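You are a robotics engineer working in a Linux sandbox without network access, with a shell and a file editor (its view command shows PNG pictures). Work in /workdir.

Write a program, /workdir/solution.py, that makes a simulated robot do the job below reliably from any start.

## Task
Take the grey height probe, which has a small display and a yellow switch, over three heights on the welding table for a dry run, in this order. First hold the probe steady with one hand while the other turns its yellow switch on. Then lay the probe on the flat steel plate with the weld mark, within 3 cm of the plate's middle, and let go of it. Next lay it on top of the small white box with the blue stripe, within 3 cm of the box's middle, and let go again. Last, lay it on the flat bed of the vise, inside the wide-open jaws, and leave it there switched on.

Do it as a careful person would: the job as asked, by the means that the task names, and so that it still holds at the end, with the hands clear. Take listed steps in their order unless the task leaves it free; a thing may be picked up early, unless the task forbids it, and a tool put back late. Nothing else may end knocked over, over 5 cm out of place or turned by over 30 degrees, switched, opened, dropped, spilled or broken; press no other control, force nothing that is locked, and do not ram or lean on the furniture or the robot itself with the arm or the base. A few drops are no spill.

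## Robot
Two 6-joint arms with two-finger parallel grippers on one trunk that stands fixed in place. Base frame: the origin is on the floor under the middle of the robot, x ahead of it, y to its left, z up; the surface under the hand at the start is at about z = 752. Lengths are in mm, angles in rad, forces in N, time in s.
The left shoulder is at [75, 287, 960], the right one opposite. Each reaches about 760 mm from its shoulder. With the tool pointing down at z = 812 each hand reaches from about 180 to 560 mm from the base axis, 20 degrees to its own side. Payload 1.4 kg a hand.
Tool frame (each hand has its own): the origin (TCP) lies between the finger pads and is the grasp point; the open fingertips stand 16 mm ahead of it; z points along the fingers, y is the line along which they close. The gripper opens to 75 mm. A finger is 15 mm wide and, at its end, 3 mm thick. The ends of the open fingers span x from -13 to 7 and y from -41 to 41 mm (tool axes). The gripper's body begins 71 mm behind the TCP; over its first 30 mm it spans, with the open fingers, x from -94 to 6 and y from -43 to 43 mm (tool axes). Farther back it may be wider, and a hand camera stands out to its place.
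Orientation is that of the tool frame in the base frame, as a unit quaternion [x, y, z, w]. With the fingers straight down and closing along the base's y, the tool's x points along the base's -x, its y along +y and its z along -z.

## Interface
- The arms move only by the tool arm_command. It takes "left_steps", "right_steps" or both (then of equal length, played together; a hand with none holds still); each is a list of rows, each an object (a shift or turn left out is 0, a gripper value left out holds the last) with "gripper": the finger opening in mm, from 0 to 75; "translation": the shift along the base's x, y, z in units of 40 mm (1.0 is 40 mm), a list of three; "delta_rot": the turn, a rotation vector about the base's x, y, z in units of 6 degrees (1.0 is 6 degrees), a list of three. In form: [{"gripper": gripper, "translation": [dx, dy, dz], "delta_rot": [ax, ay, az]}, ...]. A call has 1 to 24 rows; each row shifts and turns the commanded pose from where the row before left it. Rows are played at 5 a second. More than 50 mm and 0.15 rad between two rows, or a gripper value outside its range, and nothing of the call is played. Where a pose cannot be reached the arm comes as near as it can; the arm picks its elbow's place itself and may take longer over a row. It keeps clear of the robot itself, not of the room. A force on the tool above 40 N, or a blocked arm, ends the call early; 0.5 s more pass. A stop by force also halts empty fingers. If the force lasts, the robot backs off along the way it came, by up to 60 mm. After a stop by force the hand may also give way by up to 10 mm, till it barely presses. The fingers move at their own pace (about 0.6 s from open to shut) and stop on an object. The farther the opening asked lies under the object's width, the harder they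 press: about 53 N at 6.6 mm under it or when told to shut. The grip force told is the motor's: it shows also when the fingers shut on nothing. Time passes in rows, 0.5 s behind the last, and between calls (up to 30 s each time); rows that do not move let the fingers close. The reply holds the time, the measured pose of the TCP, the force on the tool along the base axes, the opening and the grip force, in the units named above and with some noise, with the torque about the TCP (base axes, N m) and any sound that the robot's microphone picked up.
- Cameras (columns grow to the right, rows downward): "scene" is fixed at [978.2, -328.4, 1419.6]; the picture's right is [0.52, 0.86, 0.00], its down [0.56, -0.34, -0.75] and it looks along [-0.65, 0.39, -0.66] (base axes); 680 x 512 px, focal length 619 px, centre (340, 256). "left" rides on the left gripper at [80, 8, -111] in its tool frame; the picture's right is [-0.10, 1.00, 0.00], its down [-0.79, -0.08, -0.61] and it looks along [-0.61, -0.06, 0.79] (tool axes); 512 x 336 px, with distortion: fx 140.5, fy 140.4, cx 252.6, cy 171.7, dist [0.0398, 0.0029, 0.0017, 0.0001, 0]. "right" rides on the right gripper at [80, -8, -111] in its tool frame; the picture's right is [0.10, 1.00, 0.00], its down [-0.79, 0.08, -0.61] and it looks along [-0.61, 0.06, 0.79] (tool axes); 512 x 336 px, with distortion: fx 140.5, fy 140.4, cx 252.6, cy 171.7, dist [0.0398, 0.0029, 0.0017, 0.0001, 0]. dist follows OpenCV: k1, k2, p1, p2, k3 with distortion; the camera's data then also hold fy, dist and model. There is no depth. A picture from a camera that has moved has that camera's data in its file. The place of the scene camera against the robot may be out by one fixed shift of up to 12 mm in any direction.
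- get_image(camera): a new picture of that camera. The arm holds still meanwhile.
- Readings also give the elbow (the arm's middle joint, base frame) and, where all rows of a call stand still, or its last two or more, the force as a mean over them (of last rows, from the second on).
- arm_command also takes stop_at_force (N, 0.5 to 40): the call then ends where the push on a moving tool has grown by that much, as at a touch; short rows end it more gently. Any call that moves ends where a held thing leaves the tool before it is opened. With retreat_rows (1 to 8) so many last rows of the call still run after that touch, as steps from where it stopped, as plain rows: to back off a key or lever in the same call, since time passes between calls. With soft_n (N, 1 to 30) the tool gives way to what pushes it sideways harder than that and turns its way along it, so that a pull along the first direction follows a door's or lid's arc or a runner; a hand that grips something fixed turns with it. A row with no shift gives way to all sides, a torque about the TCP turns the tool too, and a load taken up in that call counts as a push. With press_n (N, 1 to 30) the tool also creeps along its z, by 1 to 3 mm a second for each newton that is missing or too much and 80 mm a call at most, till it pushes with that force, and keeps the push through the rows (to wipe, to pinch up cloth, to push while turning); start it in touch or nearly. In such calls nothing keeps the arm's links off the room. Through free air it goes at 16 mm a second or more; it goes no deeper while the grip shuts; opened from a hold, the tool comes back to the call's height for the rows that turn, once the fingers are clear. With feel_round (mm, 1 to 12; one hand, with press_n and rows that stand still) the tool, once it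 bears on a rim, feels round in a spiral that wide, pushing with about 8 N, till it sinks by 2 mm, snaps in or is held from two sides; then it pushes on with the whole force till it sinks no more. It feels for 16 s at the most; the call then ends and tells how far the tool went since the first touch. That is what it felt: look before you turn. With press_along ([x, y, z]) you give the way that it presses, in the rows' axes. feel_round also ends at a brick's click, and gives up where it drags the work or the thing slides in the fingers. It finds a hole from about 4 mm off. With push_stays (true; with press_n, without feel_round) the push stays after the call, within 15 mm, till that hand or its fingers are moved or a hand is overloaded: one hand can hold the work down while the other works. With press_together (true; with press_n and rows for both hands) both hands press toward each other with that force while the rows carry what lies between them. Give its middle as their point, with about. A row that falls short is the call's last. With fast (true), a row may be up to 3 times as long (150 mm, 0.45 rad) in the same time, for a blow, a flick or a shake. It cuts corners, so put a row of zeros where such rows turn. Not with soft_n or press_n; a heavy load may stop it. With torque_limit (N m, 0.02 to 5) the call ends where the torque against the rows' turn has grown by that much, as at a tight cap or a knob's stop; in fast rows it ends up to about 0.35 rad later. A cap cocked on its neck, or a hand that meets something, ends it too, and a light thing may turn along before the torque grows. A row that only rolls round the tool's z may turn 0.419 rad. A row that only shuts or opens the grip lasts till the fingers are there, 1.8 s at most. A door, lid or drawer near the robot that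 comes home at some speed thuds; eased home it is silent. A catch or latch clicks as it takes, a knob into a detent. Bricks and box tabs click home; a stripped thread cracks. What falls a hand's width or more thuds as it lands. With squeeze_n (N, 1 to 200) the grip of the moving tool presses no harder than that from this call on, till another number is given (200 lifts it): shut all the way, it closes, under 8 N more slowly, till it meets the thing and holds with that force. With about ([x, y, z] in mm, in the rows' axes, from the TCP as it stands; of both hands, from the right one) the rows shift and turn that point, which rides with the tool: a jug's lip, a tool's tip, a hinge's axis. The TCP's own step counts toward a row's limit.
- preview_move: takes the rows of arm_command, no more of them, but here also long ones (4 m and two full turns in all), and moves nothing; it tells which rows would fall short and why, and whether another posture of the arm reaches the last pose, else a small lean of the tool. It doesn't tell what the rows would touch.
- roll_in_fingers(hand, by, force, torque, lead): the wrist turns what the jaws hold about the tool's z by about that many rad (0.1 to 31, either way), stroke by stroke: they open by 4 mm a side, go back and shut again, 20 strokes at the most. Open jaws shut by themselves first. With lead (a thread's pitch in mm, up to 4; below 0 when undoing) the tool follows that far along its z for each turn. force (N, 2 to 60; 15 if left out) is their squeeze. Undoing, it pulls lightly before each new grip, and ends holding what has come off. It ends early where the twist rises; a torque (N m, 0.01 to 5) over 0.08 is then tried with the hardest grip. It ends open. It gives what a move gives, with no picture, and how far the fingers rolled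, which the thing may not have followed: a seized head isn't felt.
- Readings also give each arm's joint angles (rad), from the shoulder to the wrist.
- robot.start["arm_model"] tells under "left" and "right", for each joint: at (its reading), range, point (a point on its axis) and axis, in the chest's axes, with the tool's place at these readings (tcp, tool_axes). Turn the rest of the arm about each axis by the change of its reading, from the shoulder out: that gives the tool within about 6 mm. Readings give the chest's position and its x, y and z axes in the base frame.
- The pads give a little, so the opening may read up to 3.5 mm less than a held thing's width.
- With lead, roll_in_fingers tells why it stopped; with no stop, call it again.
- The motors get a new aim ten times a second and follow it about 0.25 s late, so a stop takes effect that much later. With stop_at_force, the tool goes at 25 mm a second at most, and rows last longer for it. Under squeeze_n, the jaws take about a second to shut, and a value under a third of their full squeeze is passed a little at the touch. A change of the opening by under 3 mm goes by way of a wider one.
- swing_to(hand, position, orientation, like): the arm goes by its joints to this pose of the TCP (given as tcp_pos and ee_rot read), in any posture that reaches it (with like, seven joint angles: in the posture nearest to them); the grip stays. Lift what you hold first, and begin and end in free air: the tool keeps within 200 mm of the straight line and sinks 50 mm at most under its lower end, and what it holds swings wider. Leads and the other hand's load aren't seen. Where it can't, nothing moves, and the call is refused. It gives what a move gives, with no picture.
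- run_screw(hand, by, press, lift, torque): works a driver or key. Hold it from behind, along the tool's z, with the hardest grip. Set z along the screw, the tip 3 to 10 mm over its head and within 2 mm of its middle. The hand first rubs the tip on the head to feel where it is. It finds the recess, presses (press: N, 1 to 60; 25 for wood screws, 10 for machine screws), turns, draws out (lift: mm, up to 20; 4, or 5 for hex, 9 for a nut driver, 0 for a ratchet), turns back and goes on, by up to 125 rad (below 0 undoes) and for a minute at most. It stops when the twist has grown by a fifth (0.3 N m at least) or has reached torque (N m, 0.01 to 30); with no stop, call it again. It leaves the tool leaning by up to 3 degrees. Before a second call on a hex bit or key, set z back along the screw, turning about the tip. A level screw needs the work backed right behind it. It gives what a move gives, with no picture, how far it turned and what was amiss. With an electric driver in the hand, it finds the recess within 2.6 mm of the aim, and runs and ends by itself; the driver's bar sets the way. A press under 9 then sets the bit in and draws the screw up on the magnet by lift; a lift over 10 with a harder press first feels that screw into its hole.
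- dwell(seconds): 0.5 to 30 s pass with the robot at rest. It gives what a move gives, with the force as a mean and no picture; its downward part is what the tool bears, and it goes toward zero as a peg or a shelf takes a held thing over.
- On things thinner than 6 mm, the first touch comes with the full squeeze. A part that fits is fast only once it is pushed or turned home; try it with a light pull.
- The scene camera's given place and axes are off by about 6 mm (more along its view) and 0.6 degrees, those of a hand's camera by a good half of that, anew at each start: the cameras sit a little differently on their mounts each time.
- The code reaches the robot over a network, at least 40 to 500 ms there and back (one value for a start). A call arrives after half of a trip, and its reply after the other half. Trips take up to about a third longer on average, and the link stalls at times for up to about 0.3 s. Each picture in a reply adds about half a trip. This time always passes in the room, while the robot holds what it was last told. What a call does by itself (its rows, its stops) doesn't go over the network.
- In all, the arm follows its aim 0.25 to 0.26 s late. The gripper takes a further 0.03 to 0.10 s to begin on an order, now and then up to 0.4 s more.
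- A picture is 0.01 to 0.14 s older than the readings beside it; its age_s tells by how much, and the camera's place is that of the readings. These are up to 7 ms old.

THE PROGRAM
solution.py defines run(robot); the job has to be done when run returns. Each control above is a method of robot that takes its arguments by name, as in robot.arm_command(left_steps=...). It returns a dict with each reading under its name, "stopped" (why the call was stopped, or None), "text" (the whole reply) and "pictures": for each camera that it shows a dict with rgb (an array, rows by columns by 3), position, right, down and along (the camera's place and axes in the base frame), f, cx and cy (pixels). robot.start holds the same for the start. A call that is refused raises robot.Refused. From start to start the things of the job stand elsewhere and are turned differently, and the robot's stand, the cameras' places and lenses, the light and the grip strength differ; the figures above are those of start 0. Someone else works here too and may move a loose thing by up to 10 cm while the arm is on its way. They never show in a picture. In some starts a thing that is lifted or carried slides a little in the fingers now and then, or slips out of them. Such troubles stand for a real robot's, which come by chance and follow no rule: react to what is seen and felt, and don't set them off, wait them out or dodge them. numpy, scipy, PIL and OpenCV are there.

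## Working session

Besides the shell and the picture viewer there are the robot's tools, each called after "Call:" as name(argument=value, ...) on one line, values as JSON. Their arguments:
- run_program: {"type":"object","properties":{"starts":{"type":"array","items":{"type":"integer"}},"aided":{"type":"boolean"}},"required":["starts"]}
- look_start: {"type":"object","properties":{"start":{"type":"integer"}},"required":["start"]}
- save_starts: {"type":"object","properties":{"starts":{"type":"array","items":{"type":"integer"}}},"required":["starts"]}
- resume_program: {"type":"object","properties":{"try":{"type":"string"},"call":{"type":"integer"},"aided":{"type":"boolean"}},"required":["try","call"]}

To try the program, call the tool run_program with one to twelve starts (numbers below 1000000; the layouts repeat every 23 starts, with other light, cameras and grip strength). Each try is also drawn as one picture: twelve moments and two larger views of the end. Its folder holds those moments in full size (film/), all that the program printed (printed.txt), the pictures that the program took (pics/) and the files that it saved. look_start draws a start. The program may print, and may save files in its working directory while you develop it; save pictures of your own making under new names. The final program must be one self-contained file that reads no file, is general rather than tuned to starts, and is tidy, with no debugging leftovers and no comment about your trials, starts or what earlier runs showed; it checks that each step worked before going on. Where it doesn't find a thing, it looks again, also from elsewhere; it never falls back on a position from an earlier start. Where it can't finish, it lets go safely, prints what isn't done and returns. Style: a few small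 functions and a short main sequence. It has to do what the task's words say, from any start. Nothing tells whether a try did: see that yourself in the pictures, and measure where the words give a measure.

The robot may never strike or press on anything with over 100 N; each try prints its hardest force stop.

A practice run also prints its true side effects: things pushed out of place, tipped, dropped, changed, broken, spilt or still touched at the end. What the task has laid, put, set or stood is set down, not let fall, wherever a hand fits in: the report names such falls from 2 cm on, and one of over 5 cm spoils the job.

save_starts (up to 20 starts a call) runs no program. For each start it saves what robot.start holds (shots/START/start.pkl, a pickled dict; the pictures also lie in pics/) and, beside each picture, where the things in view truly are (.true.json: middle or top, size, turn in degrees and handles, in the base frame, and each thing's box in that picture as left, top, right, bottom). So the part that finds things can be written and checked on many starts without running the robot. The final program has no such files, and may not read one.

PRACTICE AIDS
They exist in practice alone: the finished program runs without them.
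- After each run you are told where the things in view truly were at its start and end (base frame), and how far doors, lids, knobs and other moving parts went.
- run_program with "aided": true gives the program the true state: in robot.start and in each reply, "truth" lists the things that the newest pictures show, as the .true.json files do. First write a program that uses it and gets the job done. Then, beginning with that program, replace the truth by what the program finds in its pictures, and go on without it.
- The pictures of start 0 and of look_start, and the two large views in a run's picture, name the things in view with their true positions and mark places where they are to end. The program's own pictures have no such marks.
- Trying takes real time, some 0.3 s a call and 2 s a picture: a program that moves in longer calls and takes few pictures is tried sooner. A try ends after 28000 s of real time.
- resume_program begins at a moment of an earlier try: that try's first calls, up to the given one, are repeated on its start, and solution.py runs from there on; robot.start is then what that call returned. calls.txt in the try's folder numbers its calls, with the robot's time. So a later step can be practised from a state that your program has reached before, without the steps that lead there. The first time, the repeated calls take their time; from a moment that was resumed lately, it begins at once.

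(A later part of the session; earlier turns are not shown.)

```bash
cd /workdir; cat src/10_head.py src/20_cam.py src/30_find.py
```

```text
"""Switch the height probe on, then lay it on the plate, on the box and in the vise.

Lengths are in mm and angles in rad. Every picture is registered on the table's
hole grid, which also tells where each hand truly is. A hand's stance is
(x, y, z, yaw, tilt): its fingers close along a level line and lean toward yaw.
"""
import itertools
from collections import namedtuple

import cv2
import numpy as np
from scipy.optimize import least_squares
from scipy.spatial.transform import Rotation

DEG = np.pi / 180
UP = np.array([0.0, 0.0, 1.0])
TABLE, PITCH = 752.0, 50.0
PLATE_TOP, BOX_TOP, BED_TOP, GUARD_TOP, JAW_TOP = TABLE + np.array([12, 50, 50, 70, 90])
PROBE_HEIGHT, PROBE_WIDTH = 30.0, 40.0
KNOB_AT, BLADE_HEIGHT, KNOB_TRAVEL = -55.5, 18.0, 60 * DEG
PLACES, LOOSE = ["plate", "box", "vise"], ["plate", "box"]
WORK_AREA = np.array([480.0, -30.0, 0.0])
ROBOT_BODY = [(925 * UP, 0.0, 130, 420), (870 * UP, 0.0, 175, 420)]  # blocks: middle of the top, yaw, half length and width

Thing = namedtuple("Thing", "pos yaw score")


class Trouble(Exception):
    """A step could not be done."""


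# ---------------------------------------------------------------- geometry

def turn(vector):
    return Rotation.from_rotvec(vector.reshape(-1, 3)).as_matrix().reshape(vector.shape + (3,))


def heading(yaw):
    return np.stack([np.cos(yaw), np.sin(yaw), np.zeros_like(yaw)], -1)


def wrap(value, period=2 * np.pi):
    return (value + period / 2) % period - period / 2


def pose(position, rotation):
    frame = np.zeros(rotation.shape[:-2] + (4, 4))
    frame[..., :3, :3], frame[..., :3, 3], frame[..., 3, 3] = rotation, position, 1
    return frame


def tool_pose(stance):
    ahead, side, tilt = heading(stance[..., 3]), heading(stance[..., 3] + np.pi / 2), stance[..., 4:]
    along = np.sin(tilt) * ahead - np.cos(tilt) * UP
    return pose(stance[..., :3], np.stack([np.cross(side, along), side, along], -1))


def stance_of(frame):
    yaw = np.arctan2(-frame[0, 1], frame[1, 1])
    return np.r_[frame[:3, 3], yaw, np.arctan2(frame[:3, 2] @ heading(yaw), -frame[2, 2])]


def carried(frame, points):
    """Points given in a frame, in the base frame."""
    return points @ np.swapaxes(frame[..., :3, :3], -1, -2) + frame[..., None, :3, 3]


def gap(new, old):
    """The shift and the rotation vector that lead from one pose to another."""
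    spin = new[..., :3, :3] @ np.swapaxes(old[..., :3, :3], -1, -2)
    vector = Rotation.from_matrix(spin.reshape(-1, 3, 3)).as_rotvec().reshape(spin.shape[:-1])
    return np.concatenate([new[..., :3, 3] - old[..., :3, 3], vector], -1)


# ---------------------------------------------------------------- cameras

HIDDEN, SEEN, HOLE = range(3)


class Camera:
    """One picture with the pose and lens it was taken with."""

    def __init__(self, picture):
        self.rgb = np.ascontiguousarray(picture["rgb"])
        self.marks = np.full(self.rgb.shape[:2], SEEN, np.uint8)
        self.pos = np.array(picture["position"], float)
        self.axes = Rotation.from_matrix(np.array([picture[k] for k in ("right", "down", "along")]).T).as_matrix()
        self.focal = np.array([picture["f"], picture.get("fy", picture["f"])])
        self.centre = np.array([picture["cx"], picture["cy"]]) - 0.5
        self.dist = np.array(picture.get("dist", np.zeros(5)), float)

    def move(self, change, pivot):
        """Shift the camera by change[:3] and turn it about the pivot by change[3:]."""
        spin = turn(change[3:])
        self.pos, self.axes = pivot + change[:3] + spin @ (self.pos - pivot), spin @ self.axes

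    def project(self, points):
        local = (points - self.pos) @ self.axes
        x, y = np.moveaxis(np.clip(local[..., :2] / np.maximum(local[..., 2:], 1e-6), -4, 4), -1, 0)
        k1, k2, p1, p2, _ = self.dist
        r2 = x * x + y * y
        gain = 1 + k1 * r2 + k2 * r2 * r2 + 2 * p1 * y + 2 * p2 * x
        return np.stack([x * gain + p2 * r2, y * gain + p1 * r2], -1) * self.focal + self.centre

    def mark(self, corners, label):
        """Label the part of the picture that this convex body covers."""
        if np.all((corners - self.pos) @ self.axes[:, 2] > 0):
            cv2.fillConvexPoly(self.marks, cv2.convexHull(self.project(corners).round().astype(np.int32)), label)

    def from_above(self, centre, half, step):
        """The picture laid onto the level plane through centre (rows along x), and its marks."""
        line = np.arange(-half, half + 1) * step
        points = np.stack(np.broadcast_arrays(line[:, None], line[None], 0.0), -1) + centre
        where = self.project(points).astype(np.float32)
        return (cv2.remap(self.rgb, where, None, cv2.INTER_LINEAR, borderMode=cv2.BORDER_REPLICATE),
                cv2.remap(self.marks, where, None, cv2.INTER_NEAREST))


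def spot_holes(camera, centre, radius, step=1.25):
    """Table points that look like holes: small spots of contrast in an even ring."""
    half = int(radius / step)
    rgb, valid = camera.from_above(np.r_[centre[:2], TABLE], half, step)
    grey = cv2.cvtColor(rgb, cv2.COLOR_RGB2GRAY)
    light = np.log(grey + np.float32(25))
    contrast = np.abs(light - np.log(cv2.medianBlur(grey, 13) + np.float32(25)))
    spot = cv2.GaussianBlur(contrast, (0, 0), 2.6 / step)
    ring = (np.abs(np.hypot(*np.mgrid[-12:13, -12:13]) * step - 12) < 3).astype(np.float32)
    busy, mean, square = (cv2.filter2D(image, -1, ring / ring.sum()) for image in (contrast, light, light * light))
    even = (spot > np.maximum(0.025, 4 * busy)) & (spot * spot > 1.3 * (square - mean * mean))
    found = even & (spot == cv2.dilate(spot, np.ones((17, 17)))) & (cv2.erode(valid, np.ones((7, 7))) > 0)
    return np.c_[(np.argwhere(found) - half) * step + centre[:2], np.full(found.sum(), TABLE)]


def fit_grid(camera, spots, pivot, corner, angle, height):
    """The camera move that puts the spots on the grid through corner, and its covariance; or None."""
    def on_table(change):
        spin = turn(change[..., 3:])
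        eye = (pivot + change[..., :3] + spin @ (camera.pos - pivot))[..., None, :]
        rays = (spots - camera.pos) @ np.swapaxes(spin, -1, -2)
        return eye[..., :2] - rays[..., :2] / rays[..., 2:] * (eye[..., 2:] - TABLE) - corner

    tries = np.array(list(itertools.product([0], [0], np.linspace(-height, height, 7), *[np.linspace(-angle, angle, 11)] * 3)))
    waves = np.exp(-2j * np.pi / PITCH * on_table(tries)).sum(1)
    best = np.abs(waves).sum(1).argmax()
    change = np.r_[np.angle(waves[best]) * PITCH / (2 * np.pi), tries[best, 2:]]
    for limit in (8, 5, 3.5):
        nodes = np.round(on_table(change) / PITCH) * PITCH
        good = np.hypot(*(on_table(change) - nodes).T) < limit
        if good.sum() < 10 + 0.1 * len(spots):
            return None
        fit = least_squares(lambda x: (on_table(x) - nodes)[good].ravel(), change, loss="soft_l1", x_scale=[1] * 3 + [0.01] * 3)
        change = fit.x
    return np.r_[wrap(change[:2], PITCH), change[2:]], np.linalg.pinv(fit.jac.T @ fit.jac)


# ---------------------------------------------------------------- finding things

class Sheet:
    """A picture seen from above in a thing's own axes (u ahead, v to its left), for all shifts at once."""

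    def __init__(self, camera, centre, reach, size, step):
        self.camera, self.centre, self.step = camera, centre, step
        self.shifts = int(reach / step)
        self.half = self.shifts + int(size / step) + 2
        self.planes = {}

    def cues(self, height, yaw):
        """Maps of brightness, colours and edges on the level plane this far above the centre."""
        if height not in self.planes:
            rgb, marks = self.camera.from_above(self.centre + height * UP, self.half, self.step)
            red, green, blue = cv2.split(np.log(cv2.GaussianBlur(rgb.astype(np.float32), (0, 0), 1 / self.step) + 12))
            self.planes[height] = cv2.merge([(red + green + blue) / 3, red - green, green - blue, marks.astype(np.float32)])
        spin = cv2.getRotationMatrix2D((self.half, self.half), -yaw / DEG, 1)
        light, red, yellow, marks = cv2.split(cv2.warpAffine(self.planes[height], spin, (2 * self.half + 1,) * 2))
        du, dv = (1 - 0.02 / (0.02 + np.abs(slope)) for slope in np.gradient(light, self.step))
        return dict(light=light, red=red, yellow=yellow, across=du - dv / 2, along=dv - du / 2, rough=du + dv,
                    valid=marks > SEEN - 0.01, hole=np.maximum(marks - SEEN, 0))

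    def means(self, height, yaw):
        """A function that gives the mean of a cue over a rectangle (nan where that is mostly hidden)."""
        cues = self.cues(height, yaw)
        sums = {"valid": cv2.integral(cues["valid"].astype(np.uint8))}

        def total(name, u0, u1, v0, v1):
            if name not in sums:
                sums[name] = cv2.integral(cues[name] * cues["valid"])
            first = self.half - self.shifts + np.round(np.array([u0, u1, v0, v1]) / self.step).astype(int) + [0, 1, 0, 1]
            a, b, c, d = (slice(k, k + 2 * self.shifts + 1) for k in first)
            return sums[name][b, d] - sums[name][a, d] - sums[name][b, c] + sums[name][a, c]

        def mean(name, u0, u1, v0, v1):
            count = total("valid", u0, u1, v0, v1)
            enough = count * self.step ** 2 > 0.25 * (u1 - u0) * (v1 - v0)
            return total(name, u0, u1, v0, v1) / np.where(enough, count, np.nan)
        return mean


def evidence(value, full):
    """A cue as a vote from -1 to 1; what is hidden does not vote."""
    return np.nan_to_num(np.tanh(value / full))


def agreement(votes, other_votes):
    """High only where both kinds of cue are there."""
    return np.sqrt(np.maximum(np.mean(votes, 0), 0) * np.maximum(np.mean(other_votes, 0), 0))


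def rate_probe(sheet, yaw):
    """A pale display on a dark top, and a yellow knob behind it."""
    top, knob = sheet.means(0, yaw), sheet.means(6, yaw)
    rims = [top("light", -17, 46, 7, 10) - top("light", -17, 46, 12, 15),
            top("light", -17, 46, -10, -7) - top("light", -17, 46, -15, -12),
            top("light", -17.5, -14.5, -9, 9) - top("light", -22.5, -19.5, -9, 9),
            top("light", 43.5, 46.5, -9, 9) - top("light", 48.5, 51.5, -9, 9)]
    yellow = knob("yellow", KNOB_AT - 8, KNOB_AT + 8, -8, 8) - top("yellow", -34, -24, -14, 14)
    return agreement([evidence(rim, 0.7) for rim in rims], [evidence(yellow, 0.5)])


def rate_plate(sheet, yaw):
    """A smooth rectangle without holes and with a weld line down its middle."""
    top = sheet.means(0, yaw)
    lines = [top("along", -66, 66, v - 2, v + 2) for v in (-50, 50)] + [top("along", -52, 52, -2, 2)]
    lines += [top("across", u - 2, u + 2, -46, 46) for u in (-70, 70)]
    rough = np.fmax(top("rough", -62, 62, 22, 42), top("rough", -62, 62, -42, -22))
    return sum(evidence(line, 0.25) for line in lines) / 5 - evidence(rough, 2) - evidence(top("hole", -64, 64, -44, 44), 0.06)


def rate_box(sheet, yaw):
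    """A white label with a blue stripe along one side and a red line of text."""
    top = sheet.means(0, yaw)

    def blue(*area):
        return -top("yellow", *area) - top("red", *area)
    stripe = [blue(0, 44, 18, 29) - blue(0, 44, 3, 14), blue(-44, 0, 18, 29) - blue(-44, 0, 3, 14),
              blue(36, 44, 18, 29) - blue(46, 54, 18, 29), blue(0, 44, 24, 29) - blue(0, 44, 31, 36),
              top("light", -42, 42, -29, -24) - top("light", 0, 44, 18, 29)]
    text = top("red", -26, 26, -22, -11) - np.fmax(top("red", -26, 26, -3, 10), top("red", -26, 26, -29, -25))
    return agreement([evidence(cue, 0.4) for cue in stripe], [evidence(text, 0.08)])


def rate_vise(sheet, yaw):
    """The edges of two jaws on a dark body without holes, and a screw behind; u runs toward the fixed jaw."""
    bed, screw, top = (sheet.means(height, yaw) for height in (0, 19, JAW_TOP - BED_TOP))
    lines = [top("across", u - 2, u + 2, -40, 40) for u in (74, 48.5, -51.5, -74, -138.5, -160.5)]
    lines += [plane("along", *span, v - 2, v + 2) for v in (-43.5, 43.5)
              for plane, span in ((top, (51, 72)), (bed, (-45, 45)), (top, (-72, -53)), (top, (-159, -140)))]
    dark = np.fmax(bed("light", -160, 70, 60, 110), bed("light", -160, 70, -110, -60)) - top("light", -160, 70, -35, 35)
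    thread = [screw("rough", *span, -8, 8) - np.fmax(screw("rough", *span, 14, 30), screw("rough", *span, -30, -14))
              for span in ((-215, -180), (-136, -120))]
    rough = np.fmax(bed("rough", -35, 35, -35, 35), top("rough", -125, -82, -25, 25))
    score = np.mean([evidence(cue, 0.3) for cue in lines + 2 * [dark, *thread]], 0) - evidence(rough, 5)
    square = 0.9 + 0.1 * np.cos(4 * yaw)  # a vise is likelier to be bolted square to the table
    return square * (score - evidence(bed("hole", -156, 70, -38, 38), 0.06))


def rate_guard(sheet, yaw):
    """A bright straight edge on top of a pale upright panel."""
    top, panel = sheet.means(0, yaw), sheet.means(-30, yaw)

    def ridge(u0, u1):
        return top("light", u0, u1, -2, 2) - np.fmax(top("light", u0, u1, 4, 8), top("light", u0, u1, -8, -4))
    edge = [ridge(-62, -22), ridge(-20, 20), ridge(22, 62)]
    pale = [panel("light", *inside, -2, 2) - panel("light", *outside, -2, 2)
            for inside, outside in (((-60, -30), (-90, -72)), ((30, 60), (72, 90)))]
    return agreement([evidence(cue, 0.2) for cue in edge], [evidence(cue, 0.4) for cue in pale])


# How each thing is rated, how far it extends from its middle, the heights its top can have, and the least score that counts.
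Kind = namedtuple("Kind", "rate size tops least")
KINDS = {"probe": Kind(rate_probe, 70, PROBE_HEIGHT + np.array([TABLE, PLATE_TOP, BOX_TOP]), 0.65),
         "plate": Kind(rate_plate, 90, [PLATE_TOP], 0.78), "box": Kind(rate_box, 66, [BOX_TOP], 0.73),
         "vise": Kind(rate_vise, 218, [BED_TOP], 0.55), "guard": Kind(rate_guard, 92, [GUARD_TOP], 0.6)}


def best_match(cameras, kind, centre, reach, yaws, step):
    """The shift and yaw that the three most telling pictures rate highest."""
    sheets = [Sheet(camera, centre, reach, KINDS[kind].size, step) for camera in cameras]
    best = Thing(centre, 0.0, -1.0)
    for yaw in yaws:
        scores = np.sort([np.maximum(KINDS[kind].rate(sheet, yaw), 0) for sheet in sheets], axis=0)
        score = np.linalg.norm(scores[-3:], axis=0)
        if score.max() > best.score:
            u, v = (np.array(np.unravel_index(score.argmax(), score.shape)) - sheets[0].shifts) * step
            best = Thing(centre + u * heading(yaw) + v * heading(yaw + np.pi / 2), wrap(yaw), score.max())
    return best


def match(cameras, kind, centre, reach):
    """The best place for a thing's top, within reach of centre and at its height."""
    rough = best_match(cameras, kind, centre, reach, np.arange(0, 360, 6) * DEG, 2.0)
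    return best_match(cameras, kind, rough.pos, 5, rough.yaw + np.arange(-4, 4.1, 0.5) * DEG, 0.5)


def shows_holes(cameras, thing):
    """Whether the table's holes are seen where the top of a plate or box would hide them."""
    tops = [Sheet(camera, thing.pos, 0, 50, 1.5).means(0, thing.yaw) for camera in cameras]
    return np.nansum([top("hole", -40, 40, -25, 25) for top in tops]) > 0.012


def shows_reading(camera, probe):
    """Whether a dark line of print runs down the middle of the probe's display."""
    top = Sheet(camera, probe.pos, 0, KINDS["probe"].size, 0.5).means(0, probe.yaw)
    ink = [np.minimum(top("light", *half, 5, 8), top("light", *half, -8, -5)) - top("light", *half, -3, 3) for half in ((-8, 14), (14, 36))]
    return np.min(ink) > 0.05
```

```bash
cd /workdir; cat src/40_arm.py src/50_cell.py
```

```text
# ---------------------------------------------------------------- arms

JOINT_STEP = np.array([0.08, 0.05, 0.045, 0.08, 0.1, 0.12])  # the most that a joint turns in one row
# The errors of an arm's readings: six joint offsets, a shift of its base, one of its camera, and the base's pitch.
ERROR_SIZES = np.array([0.008, 0.02, 0.008, 0.05, 0.025, 0.04, 12, 6, 4, 4, 3, 4, 0.02])


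def between(start, end, step=25.0, angle=0.1):
    """Stances along the straight way from one to another."""
    count = int(max(np.linalg.norm((end - start)[:3]) / step, np.linalg.norm((end - start)[3:]) / angle)) + 1
    return np.linspace(start, end, count + 1)[1:]


def raised(stance, height):
    return stance + np.multiply.outer(height, [0, 0, 1, 0, 0])


class Arm:
    """One arm: its kinematics, the errors of its readings, and its moves."""

    def __init__(self, robot, side):
        start, model = robot.start, robot.start["arm_model"][side]
        self.robot, self.side, self.used = robot, side, np.any(model["axis"], 1)
        self.home, self.limits, self.points, axes = (np.array(model[key])[self.used] for key in ("at", "range", "point", "axis"))
        self.axes = axes / np.linalg.norm(axes, axis=1, keepdims=True)
        self.chest = pose(start["chest position"], np.transpose(start["chest axes"]))
        self.tool = pose(model["tcp"], Rotation.from_matrix(np.transpose(model["tool_axes"])).as_matrix())
        self.base = carried(self.chest, self.points)[0]
        self.error, self.doubt = np.zeros(13), np.diag(ERROR_SIZES ** 2)
        self.hold = None  # the grip with which the hand has taken the probe
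        self.sounds = []
        self.mishaps = np.zeros((0, 5))  # the stances in which something went wrong
        self.read(start)
        self.start_over()

    def start_over(self):
        """Take the pose that the hand stands in as the one it is told."""
        self.aim, self.stance = self.chain(self.joints)[0], self.unwound(stance_of(self.true_pose()))
        self.lag = np.zeros(6)  # how far the joints' aims lead their readings

    def read(self, reply):
        self.joints = np.array(reply[self.side + "_joint angles"])[self.used]
        self.opening, self.lift = reply[self.side + "_opening"], reply[self.side + "_force"][2]
        self.sounds.append(str(reply.get("heard")))

    def chain(self, joints):
        """The tool's pose at these joint angles, and its Jacobian."""
        frame, points, axes = self.chest, [], []
        for k, (point, axis) in enumerate(zip(self.points, self.axes)):
            spin = turn((joints[..., k, None] - self.home[k]) * axis)
            frame = frame @ pose(point - spin @ point, spin)
            points.append(frame[..., :3, :3] @ point + frame[..., :3, 3])
            axes.append(frame[..., :3, :3] @ axis)
        frame, points, axes = frame @ self.tool, np.stack(points, -1), np.stack(axes, -1)
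        return frame, np.concatenate([np.cross(axes, frame[..., :3, 3:] - points, axis=-2), axes], -2)

    def base_error(self):
        pitch = turn(np.array([0, self.error[12], 0]))
        return pose(self.base + self.error[6:9] - pitch @ self.base, pitch)

    def true_pose(self):
        return self.base_error() @ self.chain(self.joints + self.error[:6])[0]

    def place_camera(self, camera):
        """Move a camera from where the readings put it to where it is reckoned to be."""
        read, true = self.chain(self.joints)[0], self.true_pose()
        camera.move(gap(true, read) + np.r_[true[:3, :3] @ self.error[9:12], 0, 0, 0], read[:3, 3])

    def learn(self, miss, noise, gate):
        """Kalman update of the errors from how far the hand's camera was off; False if that is not credible."""
        frame, slope = self.chain(self.joints + self.error[:6])
        pitch = np.r_[np.cross([0, 1, 0], frame[:3, 3] - self.base), 0, 1, 0]
        slope = np.c_[slope, np.eye(6, 3), np.eye(6, 3) @ frame[:3, :3], pitch]
        doubt = self.doubt + np.diag([0.001] * 6 + [0.4] * 3 + [0] * 4) ** 2
        weight = np.linalg.inv(slope @ doubt @ slope.T + 9 * noise + np.diag([0.7] * 3 + [0.003] * 3) ** 2)
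        if miss @ weight @ miss > gate:
            return False
        gain = doubt @ slope.T @ weight
        self.error, self.doubt = self.error + gain @ miss, doubt - gain @ slope @ doubt
        return True

    def bearing(self, stances):
        return np.arctan2(stances[..., 1] - self.base[1], stances[..., 0] - self.base[0])

    def unwound(self, stances):
        """The same stances, with the yaw that the wrist can turn to."""
        return stances - np.round((stances[..., 3] - self.bearing(stances)) / (2 * np.pi))[..., None] * [0, 0, 0, 2 * np.pi, 0]

    def solve(self, stances):
        """The joint readings at which the hand truly takes these stances, and how far they keep from the limits."""
        wanted, scale = np.linalg.inv(self.base_error()) @ tool_pose(stances), np.repeat([1, 200], 3)
        joints = np.zeros(stances.shape[:-1] + (6,)) + [0, 0.6, 1.4, 0.8, np.pi / 2, 0]
        joints[..., 0] = self.bearing(stances) * self.axes[0, 2]
        joints[..., 5] = wrap(stances[..., 3] - self.bearing(stances)) * self.axes[5, 2]
        for _ in range(14):
            frame, slope = self.chain(joints)
            miss, across = gap(wanted, frame) * scale, np.swapaxes(slope, -1, -2) * scale
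            step = np.linalg.solve(across @ np.swapaxes(across, -1, -2) + 100 * np.eye(6), across @ miss[..., None])[..., 0]
            joints = np.clip(joints + step / np.maximum(1, 2 * np.abs(step).max(-1, keepdims=True)), *self.limits.T)
        room = np.minimum(joints - self.limits[:, 0] - [0, 0, 0.45, 0, 0, 0], self.limits[:, 1] - joints).min(-1)
        return joints - self.error[:6], np.where(np.linalg.norm(miss, axis=-1) < 1, room, -1)

    def play(self, rows, **options):
        """Send rows; False if the robot stopped short of their end."""
        for first in range(0, len(rows), 24):
            reply = self.robot.arm_command(**{self.side + "_steps": rows[first:first + 24]}, **options)
            self.read(reply)
            if reply["stopped"] or "out of reach" in reply["text"]:
                self.start_over()
                return False
        return True

    def follow(self, stances):
        """Go through stances, slowly enough for the elbow to keep up with its motor."""
        goals = self.solve(stances)[0] + self.lag
        rows = []
        for start, goal in zip([self.joints + self.lag, *goals], goals):
            count = int(np.max(np.abs(goal - start) / JOINT_STEP)) + 1
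            for aim in self.chain(np.linspace(start, goal, count + 1)[1:])[0]:
                step, self.aim = gap(aim, self.aim), aim
                parts = int(max(np.linalg.norm(step[:3]) / 45, np.linalg.norm(step[3:]) / 0.14)) + 1
                rows += [{"translation": list(step[:3] / 40 / parts), "delta_rot": list(step[3:] / (6 * DEG) / parts)}] * parts
        self.stance = self.unwound(stances[-1])
        return self.play(rows)

    def miss(self):
        return gap(tool_pose(self.stance), self.true_pose())

    def glide(self, stance, step=15.0, within=2.0):
        """Go straight to a stance in short moves that make up for the joints' friction; False if held back."""
        stance = self.unwound(stance)
        for goal in [*between(self.stance, stance, step), *[stance] * 4]:
            self.lag = np.clip(self.lag + self.solve(self.stance)[0] - self.joints, -0.04, 0.04)
            if not self.follow(goal[None]):
                return False
            if np.allclose(goal, stance) and np.linalg.norm(self.miss() * np.repeat([1, 100], 3)) < within:
                break
        return np.linalg.norm(self.miss()[:3]) < 8

    def grip(self, opening):
        return self.play([{"gripper": opening}] * 3)

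    def holds(self):
        return self.hold is not None and self.opening > 3


# ---------------------------------------------------------------- the table and what is on it

# Upright blocks in a thing's own axes: from u, to u, half width, top (above the thing's place).
BLOCKS = {"probe": [(-76, 76, 20, 0), (KNOB_AT - 12, KNOB_AT + 12, 12, BLADE_HEIGHT)],
          "plate": [(-70, 70, 50, 0)], "box": [(-45, 45, 30, 0)], "guard": [(-75, 75, 8, 0)],
          "vise": [(-162, 76, 45, 0), (49, 76, 45, 40), (-162, -50, 45, 40), (-320, -162, 17, 38)]}


def blocks_of(things):
    return [(thing.pos + (u0 + u1) / 2 * heading(thing.yaw) + top * UP, thing.yaw, (u1 - u0) / 2, half)
            for kind, thing in things.items() for u0, u1, half, top in BLOCKS[kind]]


def corners_of(block):
    centre, yaw, length, width = block
    return carried(pose(centre, turn(yaw * UP)), lattice((-length, length), (-width, width), (TABLE - centre[2], 0)))


def distance_to(block, points):
    centre, yaw, length, width = block
    u, v, z = np.moveaxis((points - centre) @ turn(yaw * UP), -1, 0)
    return np.maximum(np.maximum(np.abs(u) - length, np.abs(v) - width), z)


def lattice(*spans, step=np.inf):
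    lines = [np.unique(np.linspace(low, high, int((high - low) / step) + 2)) for low, high in spans]
    return np.array(list(itertools.product(*lines)))


def finger_points(opening):
    """The outer face of the finger on the tool's +y side."""
    return np.vstack([lattice((-13 + 1.2 * (z - 16), 7), (opening / 2 + 3 + 0.3 * (16 - z),) * 2, (z, z), step=25)
                      for z in (16, 0, -17, -34, -52)])


def hand_points(opening):
    """The fingers, the palm, the camera with its bracket and the wrist, in the tool's frame."""
    finger = finger_points(opening)
    return np.vstack([finger, finger * [1, -1, 1], lattice((-94, 6), (-43, 43), (-62, -62), step=30),
                      lattice((74, 98), (-20, 20), (-129, -105), step=25), lattice((6, 74), (-8, 8), (-106, -106), step=25),
                      lattice((-76, -12), (-32, 32), (-200, -130))])


class Cell:
    """The two arms, the cameras' latest pictures and what they have shown."""

    def __init__(self, robot):
        self.robot, self.things = robot, {}
        self.arms = self.left, self.right = Arm(robot, "left"), Arm(robot, "right")
        self.holes = np.zeros((41, 41), bool)  # the grid's holes seen so far, with the robot in the middle
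        self.corner, self.scene_error = np.zeros(2), None
        self.missed = np.zeros(3)  # where a close look last failed to show the probe

    def cells(self, points):
        index = np.clip(np.round((points[..., :2] - self.corner) / PITCH), -20, 20).astype(int) + 20
        return index[..., 0], index[..., 1]

    def picture(self, name):
        return Camera(self.robot.get_image(camera=name)["pictures"][name])

    def note_holes(self, camera, spots):
        """Remember the spots that lie on the grid, and mark them in their picture."""
        holes = spots[np.hypot(*wrap(spots[:, :2] - self.corner, PITCH).T) < 3.5]
        self.holes[self.cells(holes)] = True
        for hole in holes:
            camera.mark(hole + lattice((-4, 4), (-4, 4), (0, 0)), HOLE)

    def overview(self):
        """A picture of the fixed camera. Its first one lays down where the hole grid is."""
        camera = self.picture("scene")
        if self.scene_error is None:
            fit = fit_grid(camera, spot_holes(camera, WORK_AREA, 600), camera.pos, 0, 2 * DEG, 24)
            if fit is None:
                raise Trouble("the table's holes are not to be seen")
            self.corner, self.scene_error = -fit[0][:2], fit[0] * [0, 0, 1, 1, 1, 1]
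        camera.move(self.scene_error, camera.pos)
        self.note_holes(camera, spot_holes(camera, WORK_AREA, 600))
        return camera

    def look(self, arm):
        """A picture of a hand's camera, which also corrects that arm's errors where it shows enough holes."""
        for gate in (30, 120):  # a surprise is believed only after the arm has had time to come to rest
            camera, tip = self.picture(arm.side), arm.true_pose()
            arm.place_camera(camera)
            for side in (1, -1):
                finger = np.vstack([finger_points(arm.opening), finger_points(arm.opening - 12)]) * [1, side, 1]
                camera.mark(carried(tip, finger), HIDDEN)
            angle, height = (2.5 * DEG, 9) if arm.error.any() else (9 * DEG, 15)
            fit = fit_grid(camera, spot_holes(camera, tip[:3, 3], 350), tip[:3, 3], self.corner, angle, height)
            if fit and arm.learn(*fit, gate):
                camera.move(fit[0], tip[:3, 3])
                self.note_holes(camera, spot_holes(camera, tip[:3, 3], 350))
                break
            arm.read(self.robot.dwell(seconds=2))
        return camera

    def probe(self):
        return np.r_[self.things["probe"].pos, self.things["probe"].yaw, 0]

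    def support(self, place):
        """The height of what a thing at this place would lie on."""
        blocks = blocks_of({kind: self.things[kind] for kind in PLACES if kind in self.things})
        return max([TABLE] + [block[0][2] for block in blocks if distance_to(block, np.r_[place[:2], 0]) < 0])

    def crowding(self, points, margin, without=()):
        """A cost for sets of points (..., n, 3) that come within margin of things, or low over table not seen to be bare."""
        blocks = blocks_of({kind: thing for kind, thing in self.things.items() if kind not in without})
        room = np.array([distance_to(block, points).min(-1) for block in blocks + ROBOT_BODY] + [points[..., 2].min(-1) - TABLE])
        cost = (np.maximum(1 - room / margin, 0) ** 2 * 10 + 100 * (room < 0)).sum(0)
        return cost + 0.2 * (self.doubtful()[self.cells(points)] & (points[..., 2] < JAW_TOP + 10)).sum(-1)

    def doubtful(self):
        """Grid cells behind the table's front row that show no hole and belong to no known thing."""
        nodes = np.dstack([(np.dstack(np.indices(self.holes.shape)) - 20) * PITCH + self.corner, 0 * self.holes])
        known = np.any([distance_to(block, nodes) < 40 for block in blocks_of(self.things)], 0)
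        return ~self.holes & ~known & (np.cumsum(self.holes.sum(1) > 3) > 0)[:, None]

    def locate(self, kind, cameras, centre=WORK_AREA, reach=380):
        """Find a thing in these pictures, within reach of centre; False if it is not seen."""
        found = max((match(cameras, kind, np.r_[centre[:2], top], reach) for top in KINDS[kind].tops), key=lambda thing: thing.score)
        if kind == "probe":
            found = self.settle(cameras, found)
        inside = kind == "probe" and found.pos[2] < self.support(found.pos) + 5
        if found.score < KINDS[kind].least or inside or kind in LOOSE and shows_holes(cameras, found):
            return False
        self.things[kind] = found
        return True

    def settle(self, cameras, probe):
        """The probe on what lies under it, unless the cameras clearly agree on another height, as when it leans."""
        resting, yaws = self.support(probe.pos) + PROBE_HEIGHT, probe.yaw + np.array([-5, 0, 5]) * DEG
        heights = [resting, *np.arange(TABLE, JAW_TOP + 1, 6) + PROBE_HEIGHT]
        tries = [best_match(cameras, "probe", np.r_[probe.pos[:2], height], 45, yaws, 1.5) for height in heights]
        best = max(tries, key=lambda thing: thing.score * (1.15 if thing is tries[0] else 1))
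        return best_match(cameras, "probe", best.pos, 4, best.yaw + np.arange(-4, 4.1, 0.5) * DEG, 0.5)

    def find_guard(self, cameras):
        """Look for a spatter guard about the vise's screw, where the vise itself does not hide it."""
        vise = self.things["vise"]
        for block, camera in itertools.product(blocks_of({"vise": vise}), cameras):
            camera.mark(corners_of(block), HIDDEN)
        self.locate("guard", cameras, vise.pos - 215 * heading(vise.yaw), 160)

    def keep_track(self, cameras, kinds=LOOSE):
        """Follow the plate and the box where someone has clearly moved them; gives those that were seen."""
        before = dict(self.things)
        seen = [kind for kind in kinds if self.locate(kind, cameras, before[kind].pos, 130)]
        self.things.update({kind: before[kind] for kind in seen if np.linalg.norm(self.things[kind].pos - before[kind].pos) < 20})
        return seen
```

```bash
cd /workdir; cat src/60_plan.py src/70_steps.py
```

```text
# ---------------------------------------------------------------- planning
# A spot is a pose of the probe with a cost: x, y, z of its top, yaw, cost.
# A grip is the hand's yaw against the probe's, its tilt, and how far short of the probe's middle and below its top it stands.

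GRIPS = np.array([(side, tilt * DEG, back, 8) for side in (0, np.pi) for tilt, back in
                  [*itertools.product((-15, 0, 12, 24, 32, 38, 44, 50), (0, 12, 24, 36)), *itertools.product((-15, 0, 24), (-28, -52)),
                   *itertools.product((50, 53, 57, 62, 67), (42, 52, 62))]])
STEADYING_GRIP = np.array([np.pi, 40 * DEG, 46, 8])
OPEN, HOPELESS = 56.0, 100.0
LOWEST_WAY = BOX_TOP + 36  # a held probe then clears the box wherever someone may push that


def grip_stance(spot, grip):
    yaw = spot[..., 3] + grip[..., 0]
    position = spot[..., :3] - grip[..., 2:3] * heading(yaw) - grip[..., 3:] * UP
    return np.concatenate([position, np.stack(np.broadcast_arrays(yaw, grip[..., 1]), -1)], -1)


def knob_stance(spot, angle):
    """The fingertips astride the switch's blade when that is turned by angle."""
    yaw = spot[..., 3] + np.pi / 2 - angle
    position = spot[..., :3] + KNOB_AT * heading(spot[..., 3]) - 6 * heading(yaw) + (BLADE_HEIGHT + 8) * UP
    return np.concatenate([position, np.stack(np.broadcast_arrays(yaw, 42 * DEG), -1)], -1)


def probe_points(spot):
    return carried(pose(spot[..., :3], turn(spot[..., 3:4] * UP)), lattice((-76, 76), (-20, 20), (-PROBE_HEIGHT,) * 2, step=22))


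def strain(arm, stances, least=0.12):
    """A cost for stances near the joints' limits."""
    room = arm.solve(stances)[1]
    return np.where(room < least, 10 * HOPELESS, 100 * np.maximum(0.4 - room, 0) ** 2)


def stance_cost(cell, arm, stances, opening=OPEN):
    points = carried(tool_pose(stances), hand_points(opening))
    apart = (arm.unwound(stances)[..., None, :] - arm.mishaps) / [40, 40, 150, 0.3, 0.2]
    shunned = 6 * np.exp(-np.sum(apart ** 2, -1)).sum(-1)
    return np.maximum(strain(arm, stances), strain(arm, raised(stances, 50))) + cell.crowding(points, 15, ["probe"]) + shunned


def grip_costs(cell, spots):
    """By arm, spot and grip."""
    stances = grip_stance(spots[:, None], GRIPS)
    return np.array([stance_cost(cell, arm, stances) for arm in cell.arms]) + (GRIPS[:, 1] / 0.6) ** 2 + (GRIPS[:, 2] / 20) ** 2


def switching_cost(cell, spots):
    turning = [stance_cost(cell, cell.left, knob_stance(spots, angle), 25) for angle in np.linspace(0, KNOB_TRAVEL, 3)]
    crossed = HOPELESS * (np.abs(wrap(spots[..., 3] + 97 * DEG)) > 45 * DEG)
    return stance_cost(cell, cell.right, grip_stance(spots, STEADYING_GRIP)) + np.max(turning, 0) + crossed


def spots_on(cell, place):
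    """The spots that will do on a thing, on the bare table, or on the table where both hands can work the switch."""
    if place in ("table", "switch"):
        spots = np.array([(x, y, TABLE + PROBE_HEIGHT, yaw * DEG, 0) for x in range(260, 561, 20) for y in range(-160, 321, 20)
                          for yaw in (range(-135, -59, 15) if place == "switch" else range(0, 360, 45))])
        spots = spots[cell.holes[cell.cells(probe_points(spots))].all(-1)]
        spots[:, 4] = cell.crowding(probe_points(spots) + 2 * UP, 35, ["probe"])
        spots[:, 4] += switching_cost(cell, spots) if place == "switch" else np.hypot(spots[:, 0] - 400, spots[:, 1]) / 100
        return spots[np.argsort(spots[:, 4])[:60]]
    thing = cell.things[place]
    if place == "vise":
        inward = heading(thing.yaw + np.pi / 2) * -np.sign(heading(thing.yaw + np.pi / 2)[0])
        choices = [(shift * inward, yaw, (shift / 8) ** 2) for shift in (0, 8, 16, 22, 28) for yaw in (-np.pi / 2, np.pi / 2)]
    else:
        choices = [(0, yaw, 2 * np.sin(yaw) ** 2) for yaw in np.arange(0, 360, 15) * DEG]
    spots = np.array([(*thing.pos + shift + PROBE_HEIGHT * UP, thing.yaw + yaw, cost) for shift, yaw, cost in choices])
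    spots[:, 4] += cell.crowding(probe_points(spots) + 2 * UP, 25, ["probe", place])
    return spots


def putting_costs(cell, places):
    """The spots of the first place and, by arm, spot and grip, what it costs to put the probe there and go on."""
    spots = spots_on(cell, places[0])
    here = grip_costs(cell, spots)
    total = here + spots[:, 4:]
    if places[1:]:
        onward = (here + putting_costs(cell, places[1:])[1].min(1, initial=np.inf)[:, None]).min((0, 2))
        total += np.minimum(onward - onward.min(initial=np.inf), HOPELESS / 2)[:, None]
    return spots, total


def plan_move(cell, places):
    """The arm, grip and spot for taking the probe to the first place that best suit the places after it; or None."""
    spots, costs = putting_costs(cell, places)
    total = grip_costs(cell, cell.probe()[None])[:, 0] + costs.min(1, initial=np.inf)
    hand, choice = np.unravel_index(total.argmin(), total.shape)
    if total.min() < 2 * HOPELESS:
        return cell.arms[hand], GRIPS[choice], spots[costs[hand, :, choice].argmin()]
    return None


def ways(start, end):
    """Ways from one stance to another: up, by a corner that may be drawn back, and over."""
    choices = itertools.product(range(0, 190, 15), ((0.5, 0), *itertools.product((0, 0.5, 1), (70, 140))), (True, False))
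    for rise, (share, back), steep in choices:
        corners = np.array([start, start + share * (end - start), end])
        corners[1, :3] -= back * heading(corners[1, 3])
        corners[1, 2] = min(start[2], end[2]) + rise
        corners[:, 2] = np.maximum(corners[:, 2], max(LOWEST_WAY, corners[1, 2] * steep))
        yield rise / 2, corners


def route(cell, arm, goal, height):
    """The corners of the clearest low way to a goal that comes down to it from at least this height."""
    start, end = arm.unwound(np.array([arm.stance, goal]))
    load = np.zeros((0, 3))
    if arm.holds():
        load = carried(np.linalg.inv(tool_pose(grip_stance(np.zeros(5), arm.hold))), probe_points(np.zeros(5)))
    rated = []
    for cost, corners in ways(start, raised(end, height)):
        path = np.vstack([start, *(between(a, b, 12) for a, b in itertools.pairwise([start, *corners, raised(end, 10)]))])
        points = carried(tool_pose(path), np.vstack([load, hand_points(arm.opening)]))
        crowding = cell.crowding(points, 25, ["probe"] * arm.holds())
        if arm.holds():  # a probe that slips should not fall onto anything tall
            cost += 3 * np.sum(cell.crowding(points[:, :len(load)] * [1, 1, 0] + (BED_TOP + 11) * UP, 10, ["probe"]) > 5)
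        if crowding.max() < HOPELESS + crowding[[0, -1]].max():
            rated.append((cost + crowding.sum() + 0.3 * len(path), path[1:], corners))
    best = (np.inf, None)
    for cost, path, corners in sorted(rated, key=lambda way: way[0]):
        if cost < best[0]:
            strains = strain(arm, path, 0.02) / 10
            if strains.max() < HOPELESS and cost + strains.sum() < best[0]:
                best = cost + strains.sum(), corners
    if best[1] is None:
        raise Trouble("no clear way was found")
    return best[1]


# ---------------------------------------------------------------- steps

# Stances of the left hand, mirrored for the right: out of the way, and looking the table over.
PARKED = (290, 380, 950, 0.3, 0.2)
VIEWS = ((410, 160, 945, -0.2, 0.4), (560, 120, 930, -0.3, 0.55), (420, 130, 930, -1.4, 0.7),
         (330, 200, 930, -1.2, -0.2), (420, 230, 930, 0.8, 0.1))


def travel(cell, arm, goal, height=0.0):
    """Go to a stance at least this high above a goal."""
    corners = route(cell, arm, goal, height)
    arm.lag = np.zeros(6)
    if not arm.follow(np.vstack([between(a, b) for a, b in itertools.pairwise([arm.stance, *corners])])):
        raise Trouble("the hand was stopped on its way or lost its load")


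def go_to(cell, arm, left_stance):
    side = np.sign(arm.base[1])
    stance = np.array(left_stance) * [1, side, 1, side, 1]
    if arm.stance[2] < JAW_TOP + 80:
        travel(cell, arm, stance)
    elif not np.allclose(arm.stance, stance, atol=20) and not arm.follow(between(arm.stance, stance)):
        raise Trouble("the hand was stopped on its way")


def tour(cell, views):
    """For each view, the pictures of both hands and one of the fixed camera with the hands out of its way."""
    pictures = []
    for arm in cell.arms:
        for view in views:
            go_to(cell, arm, view)
            pictures.append(cell.look(arm))
        go_to(cell, arm, PARKED)
    scene = cell.overview()
    return [[scene, *pictures[k::len(views)]] for k in range(len(views))]


def find_things(cell):
    """Look the table over from all views, which also shows the errors of both arms."""
    cell.overview()
    groups = tour(cell, VIEWS)
    for kind in (*PLACES, "probe"):
        if not any(cell.locate(kind, cameras) for cameras in groups):
            raise Trouble(f"the {kind} was not found")
    cell.find_guard(list(dict.fromkeys(itertools.chain(*groups))))


def take_stock(cell):
    """Clear the hands and see where the loose things lie now, from further views as long as the probe is missing."""
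    clear_hands(cell)
    uncovered = [kind for kind in LOOSE if cell.support(cell.probe()) not in KINDS[kind].tops]
    for view in VIEWS:
        cameras = tour(cell, [view])[0]
        cell.keep_track(cameras, uncovered)
        if cell.locate("probe", cameras, cell.probe(), 45) or cell.locate("probe", cameras):
            return
    raise Trouble("the probe was not found")


def check_probe(cell, arm):
    """Insist that the probe shows where it was, unless such a miss has already proved to be a false alarm."""
    probe, cameras = cell.things["probe"], [cell.overview(), cell.look(arm)]
    glimpse = best_match(cameras, "probe", probe.pos, 5, probe.yaw + np.array([-3, 0, 3]) * DEG, 0.5)
    if glimpse.score < 0.4 and np.linalg.norm(probe.pos - cell.missed) > 6:
        cell.missed = probe.pos
        raise Trouble("the probe is not where it was")


def take_hold(cell, arm, grip):
    """Come down over the probe and shut the fingers on it."""
    arm.grip(OPEN)
    travel(cell, arm, grip_stance(cell.probe(), grip), 60)
    check_probe(cell, arm)
    if not arm.glide(grip_stance(cell.probe(), grip)):
        raise Trouble("the fingers did not get round the probe")
    arm.grip(0)
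    if abs(arm.opening - PROBE_WIDTH + 1) > 4:
        raise Trouble("the grip missed the probe")
    miss = arm.miss()[:3]
    arm.hold = grip + [0, 0, miss @ heading(arm.stance[3]), miss[2]]


def let_go(arm, opening=OPEN):
    """Open the fingers and raise them, as far as the arm reaches."""
    arm.grip(opening)
    arm.hold = None
    above = raised(arm.stance, [50, 35, 20, 0])
    arm.glide(above[np.argmax(strain(arm, above, 0.02) < HOPELESS)], within=5)


def set_down(cell, arm, spot, lowest=-9):
    """Sink in short steps till something bears the probe, ease off and let go."""
    stance = grip_stance(spot, arm.hold)
    arm.glide(raised(stance, 28), within=3)
    heights, lifts = [np.inf, np.inf], [0.0]
    for aim in range(24, lowest - 40, -4):
        if heights[-1] < lowest or not (arm.holds() and arm.follow(raised(stance, aim)[None])):
            break
        heights.append(arm.true_pose()[2, 3] - stance[2])
        lifts.append(arm.lift)
        # The joints' friction also holds the hand up, so an early stop has to push back harder.
        if heights[-3] - heights[-1] < 3 and np.mean(lifts[-2:]) > (3 if heights[-1] < 8 else 6):
            arm.follow(raised(stance, aim + 6)[None])
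            cell.things["probe"] = Thing(spot[:3], spot[3], 0)
            return let_go(arm)
    raise Trouble("the probe could not be set down")


def look_ahead(cell, arm, place, stance):
    """Stop beside a loose place, where the load does not hide it, and see where it lies now."""
    aside = np.r_[85 * heading(stance[3] + np.pi / 2), 0, 0]
    stops = np.array([raised(stance + side * aside, height) for side in (1, -1) for height in (25, 60, 95)])
    costs = stance_cost(cell, arm, stops) + stops[:, 2] / 5 + np.hypot(*(stops - arm.stance)[:, :2].T) / 20
    for _ in range(3):
        stop = stops[costs.argmin()]
        travel(cell, arm, stop, 10)
        if place in cell.keep_track([cell.overview(), cell.look(arm)]):
            return
        costs += 1000 / (1 + np.linalg.norm(stops - stop, axis=1))  # the next look is from elsewhere
    raise Trouble(f"the {place} is out of sight")


def bring_over(cell, arm, place, spot):
    """Take the probe to above its spot, which goes along with a loose place that is moved; gives the spot."""
    if place not in LOOSE:
        travel(cell, arm, grip_stance(spot, arm.hold), 35)
        cell.look(arm)
        return spot
    look_ahead(cell, arm, place, grip_stance(spot, arm.hold))
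    for _ in range(3):
        spot = np.r_[cell.things[place].pos[:2], spot[2:]]
        travel(cell, arm, grip_stance(spot, arm.hold), 35)
        cell.keep_track([cell.overview(), cell.look(arm)])
        if np.hypot(*(cell.things[place].pos[:2] - spot[:2])) < 1:
            return spot
    raise Trouble(f"the {place} does not stay in place")


def carry(cell, place, arm, grip, spot):
    """Pick the probe up, lay it on a spot and see where it lies."""
    take_hold(cell, arm, grip)
    if not arm.glide(raised(arm.stance, 35), step=20, within=6):
        raise Trouble("the probe could not be lifted or slipped out")
    set_down(cell, arm, bring_over(cell, arm, place, spot))
    take_stock(cell)


def move_probe(cell, places):
    """Take the probe to the first place, by way of the bare table if no grip suits both ends."""
    for stops in (places, ["table", *places], places):
        plan = plan_move(cell, stops)
        if plan:
            carry(cell, stops[0], *plan)
            if stops is places:
                return
    raise Trouble(f"no hand can take the probe to the {places[0]}")


def pinch_switch(cell, arm):
    """Shut the fingertips on the switch's blade; gives the probe's spot, at the height that the hand found to fit."""
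    arm.grip(25)
    travel(cell, arm, knob_stance(cell.probe(), 0), 35)
    check_probe(cell, arm)
    spot = cell.probe()
    arm.glide(knob_stance(spot, 0), step=8)
    cell.look(arm)
    for _ in range(3):
        if not arm.glide(knob_stance(spot, 0), within=1.5):
            break
        arm.grip(0)
        if 2 < arm.opening < 10:
            return spot
        spot[2] += 4 if arm.opening > 2 else -4  # caught on the round foot, or shut above the blade
        arm.grip(25)
    raise Trouble("the fingers did not get hold of the switch")


def switch_on(cell):
    """Lay the probe where both hands reach it; the right one holds it while the left turns the switch."""
    if shows_reading(cell.overview(), cell.things["probe"]):
        return
    if cell.support(cell.probe()) > TABLE or switching_cost(cell, cell.probe()) > 4:
        move_probe(cell, ["switch", *PLACES])
    take_hold(cell, cell.right, STEADYING_GRIP)
    spot = pinch_switch(cell, cell.left)
    cell.left.sounds.clear()
    cell.left.follow(knob_stance(spot, np.linspace(0, KNOB_TRAVEL + 4 * DEG, 13)[1:]))
    take_stock(cell)
    if not shows_reading(cell.overview(), cell.things["probe"]) and not any("click" in sound for sound in cell.left.sounds):
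        raise Trouble("the switch did not take")


def lay_on(cell, place):
    move_probe(cell, PLACES[PLACES.index(place):])
    off = cell.things["probe"].pos - cell.things[place].pos
    if np.hypot(*off[:2]) > (38 if place == "vise" else 23) or abs(off[2] - PROBE_HEIGHT) > 7:
        raise Trouble(f"the probe does not lie in the middle of the {place}")


def check_display(cell):
    if not shows_reading(cell.overview(), cell.things["probe"]):
        raise Trouble("the probe's display shows no reading")


def clear_hands(cell):
    """Put the probe back if a hand has it, and take both hands out of the way."""
    for arm in cell.arms:
        if arm.holds() and np.linalg.norm((arm.stance - grip_stance(cell.probe(), arm.hold))[:3] / [25, 25, 8]) > 1:
            travel(cell, arm, grip_stance(cell.probe(), arm.hold), 35)
            set_down(cell, arm, cell.probe(), lowest=-60)
        elif arm.stance[2] < JAW_TOP or arm.holds():
            let_go(arm, OPEN if arm.opening > 30 else 25)
        arm.hold = None
        go_to(cell, arm, PARKED)


def persist(cell, step, *arguments):
    """Do a step; after a mishap clear the hands, look again and start it anew. False if it cannot be done."""
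    for attempt in range(8):
        try:
            if attempt and "probe" in cell.things:
                take_stock(cell)
            step(cell, *arguments)
            return True
        except (Trouble, cell.robot.Refused) as trouble:
            reason = trouble
            for arm in cell.arms:
                arm.mishaps = np.vstack([arm.mishaps, arm.stance])
    print(f"Gave up: {reason}.")
    return False


def run(robot):
    cell = Cell(robot)
    steps = [("find the things", find_things), ("switch the probe on", switch_on)]
    steps += [(f"lay the probe on the {place}", lay_on, place) for place in PLACES]
    steps += [("leave it switched on", check_display)]
    while steps and persist(cell, *steps[0][1:]):
        steps.pop(0)
    persist(cell, clear_hands)
    if steps:
        print("Not done: " + ", ".join(step[0] for step in steps) + ".")
```

```bash
cd /workdir; ls runs/022_start100 runs/022_start100/film; ls runs/022_start100/pics | head -40; ls runs/022_start100/pics | wc -l; head -30 runs/022_start100/calls.txt; cat runs/022_start100/printed.txt; cat slips.py | head -50
```

```text
runs/022_start100:
calls.txt
film
film.png
pics
printed.txt
solution.py

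runs/022_start100/film:
00_0s.png
01_22s.png
02_85s.png
03_108s.png
04_153s.png
05_187s.png
06_258s.png
07_279s.png
08_354s.png
09_414s.png
10_515s.png
11_520s.png
000_left.json
000_left.png
000_right.json
000_right.png
000_scene.json
000_scene.png
001_scene.json
001_scene.png
003_left.json
003_left.png
006_left.json
006_left.png
009_left.json
009_left.png
011_left.json
011_left.png
014_left.json
014_left.png
018_right.json
018_right.png
020_right.json
020_right.png
024_right.json
024_right.png
026_right.json
026_right.png
029_right.json
029_right.png
031_scene.json
031_scene.png
032_scene.json
032_scene.png
038_scene.json
038_scene.png
039_left.json
039_left.png
058_left.json
058_left.png
089_left.json
089_left.png
112
1 0.1 s get_image
2 4.1 s arm_command
3 4.3 s get_image
4 8.3 s arm_command
5 8.5 s get_image
6 13.7 s arm_command
7 13.8 s get_image
8 16.8 s arm_command
9 17.0 s get_image
10 22.3 s arm_command
11 22.4 s get_image
12 26.9 s arm_command
13 30.9 s arm_command
14 31.0 s get_image
15 35.8 s arm_command
16 36.0 s get_image
17 41.2 s arm_command
18 41.4 s get_image
19 44.3 s arm_command
20 44.4 s get_image
21 49.8 s arm_command
22 50.0 s get_image
23 54.6 s arm_command
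24 54.8 s get_image
25 85.0 s get_image
26 91.3 s arm_command
27 97.3 s arm_command
28 101.5 s arm_command
29 101.7 s get_image
30 102.2 s get_image
import sys,glob,pickle,re,os,numpy as np
n=0;runs=0
for d in sorted(glob.glob('/workdir/runs/0*_start*')):
    if not os.path.exists(d+'/calls.pkl') or d.split('/')[-1]<sys.argv[1]: continue
    try: C=pickle.load(open(d+'/calls.pkl','rb')); C=C[0] if isinstance(C,tuple) else C
    except Exception as e: continue
    if not any(c[2].get('truth') for c in C): continue
    runs+=1; out=[]
    for i,c in enumerate(C):
        if 'left the tool' in str(c[2].get('stopped')):
            side='left' if 'left hand' in c[2]['stopped'] else 'right'
            later=[t for k in C[i+1:i+25] for t in (k[2].get('truth') or []) if t['name']=='laser height probe']
            t=later[min(2,len(later)-1)] if later else {}
            out.append(f"#{i+1} z{c[2][side+'_tcp_pos'][2]:.0f}->{t.get('centre',[0,0,0])[2]:.0f} t{t.get('tilt')}"); n+=1
    if out: print(d.split('/')[-1],'; '.join(out))
print(runs,'runs',n,'slips')
```

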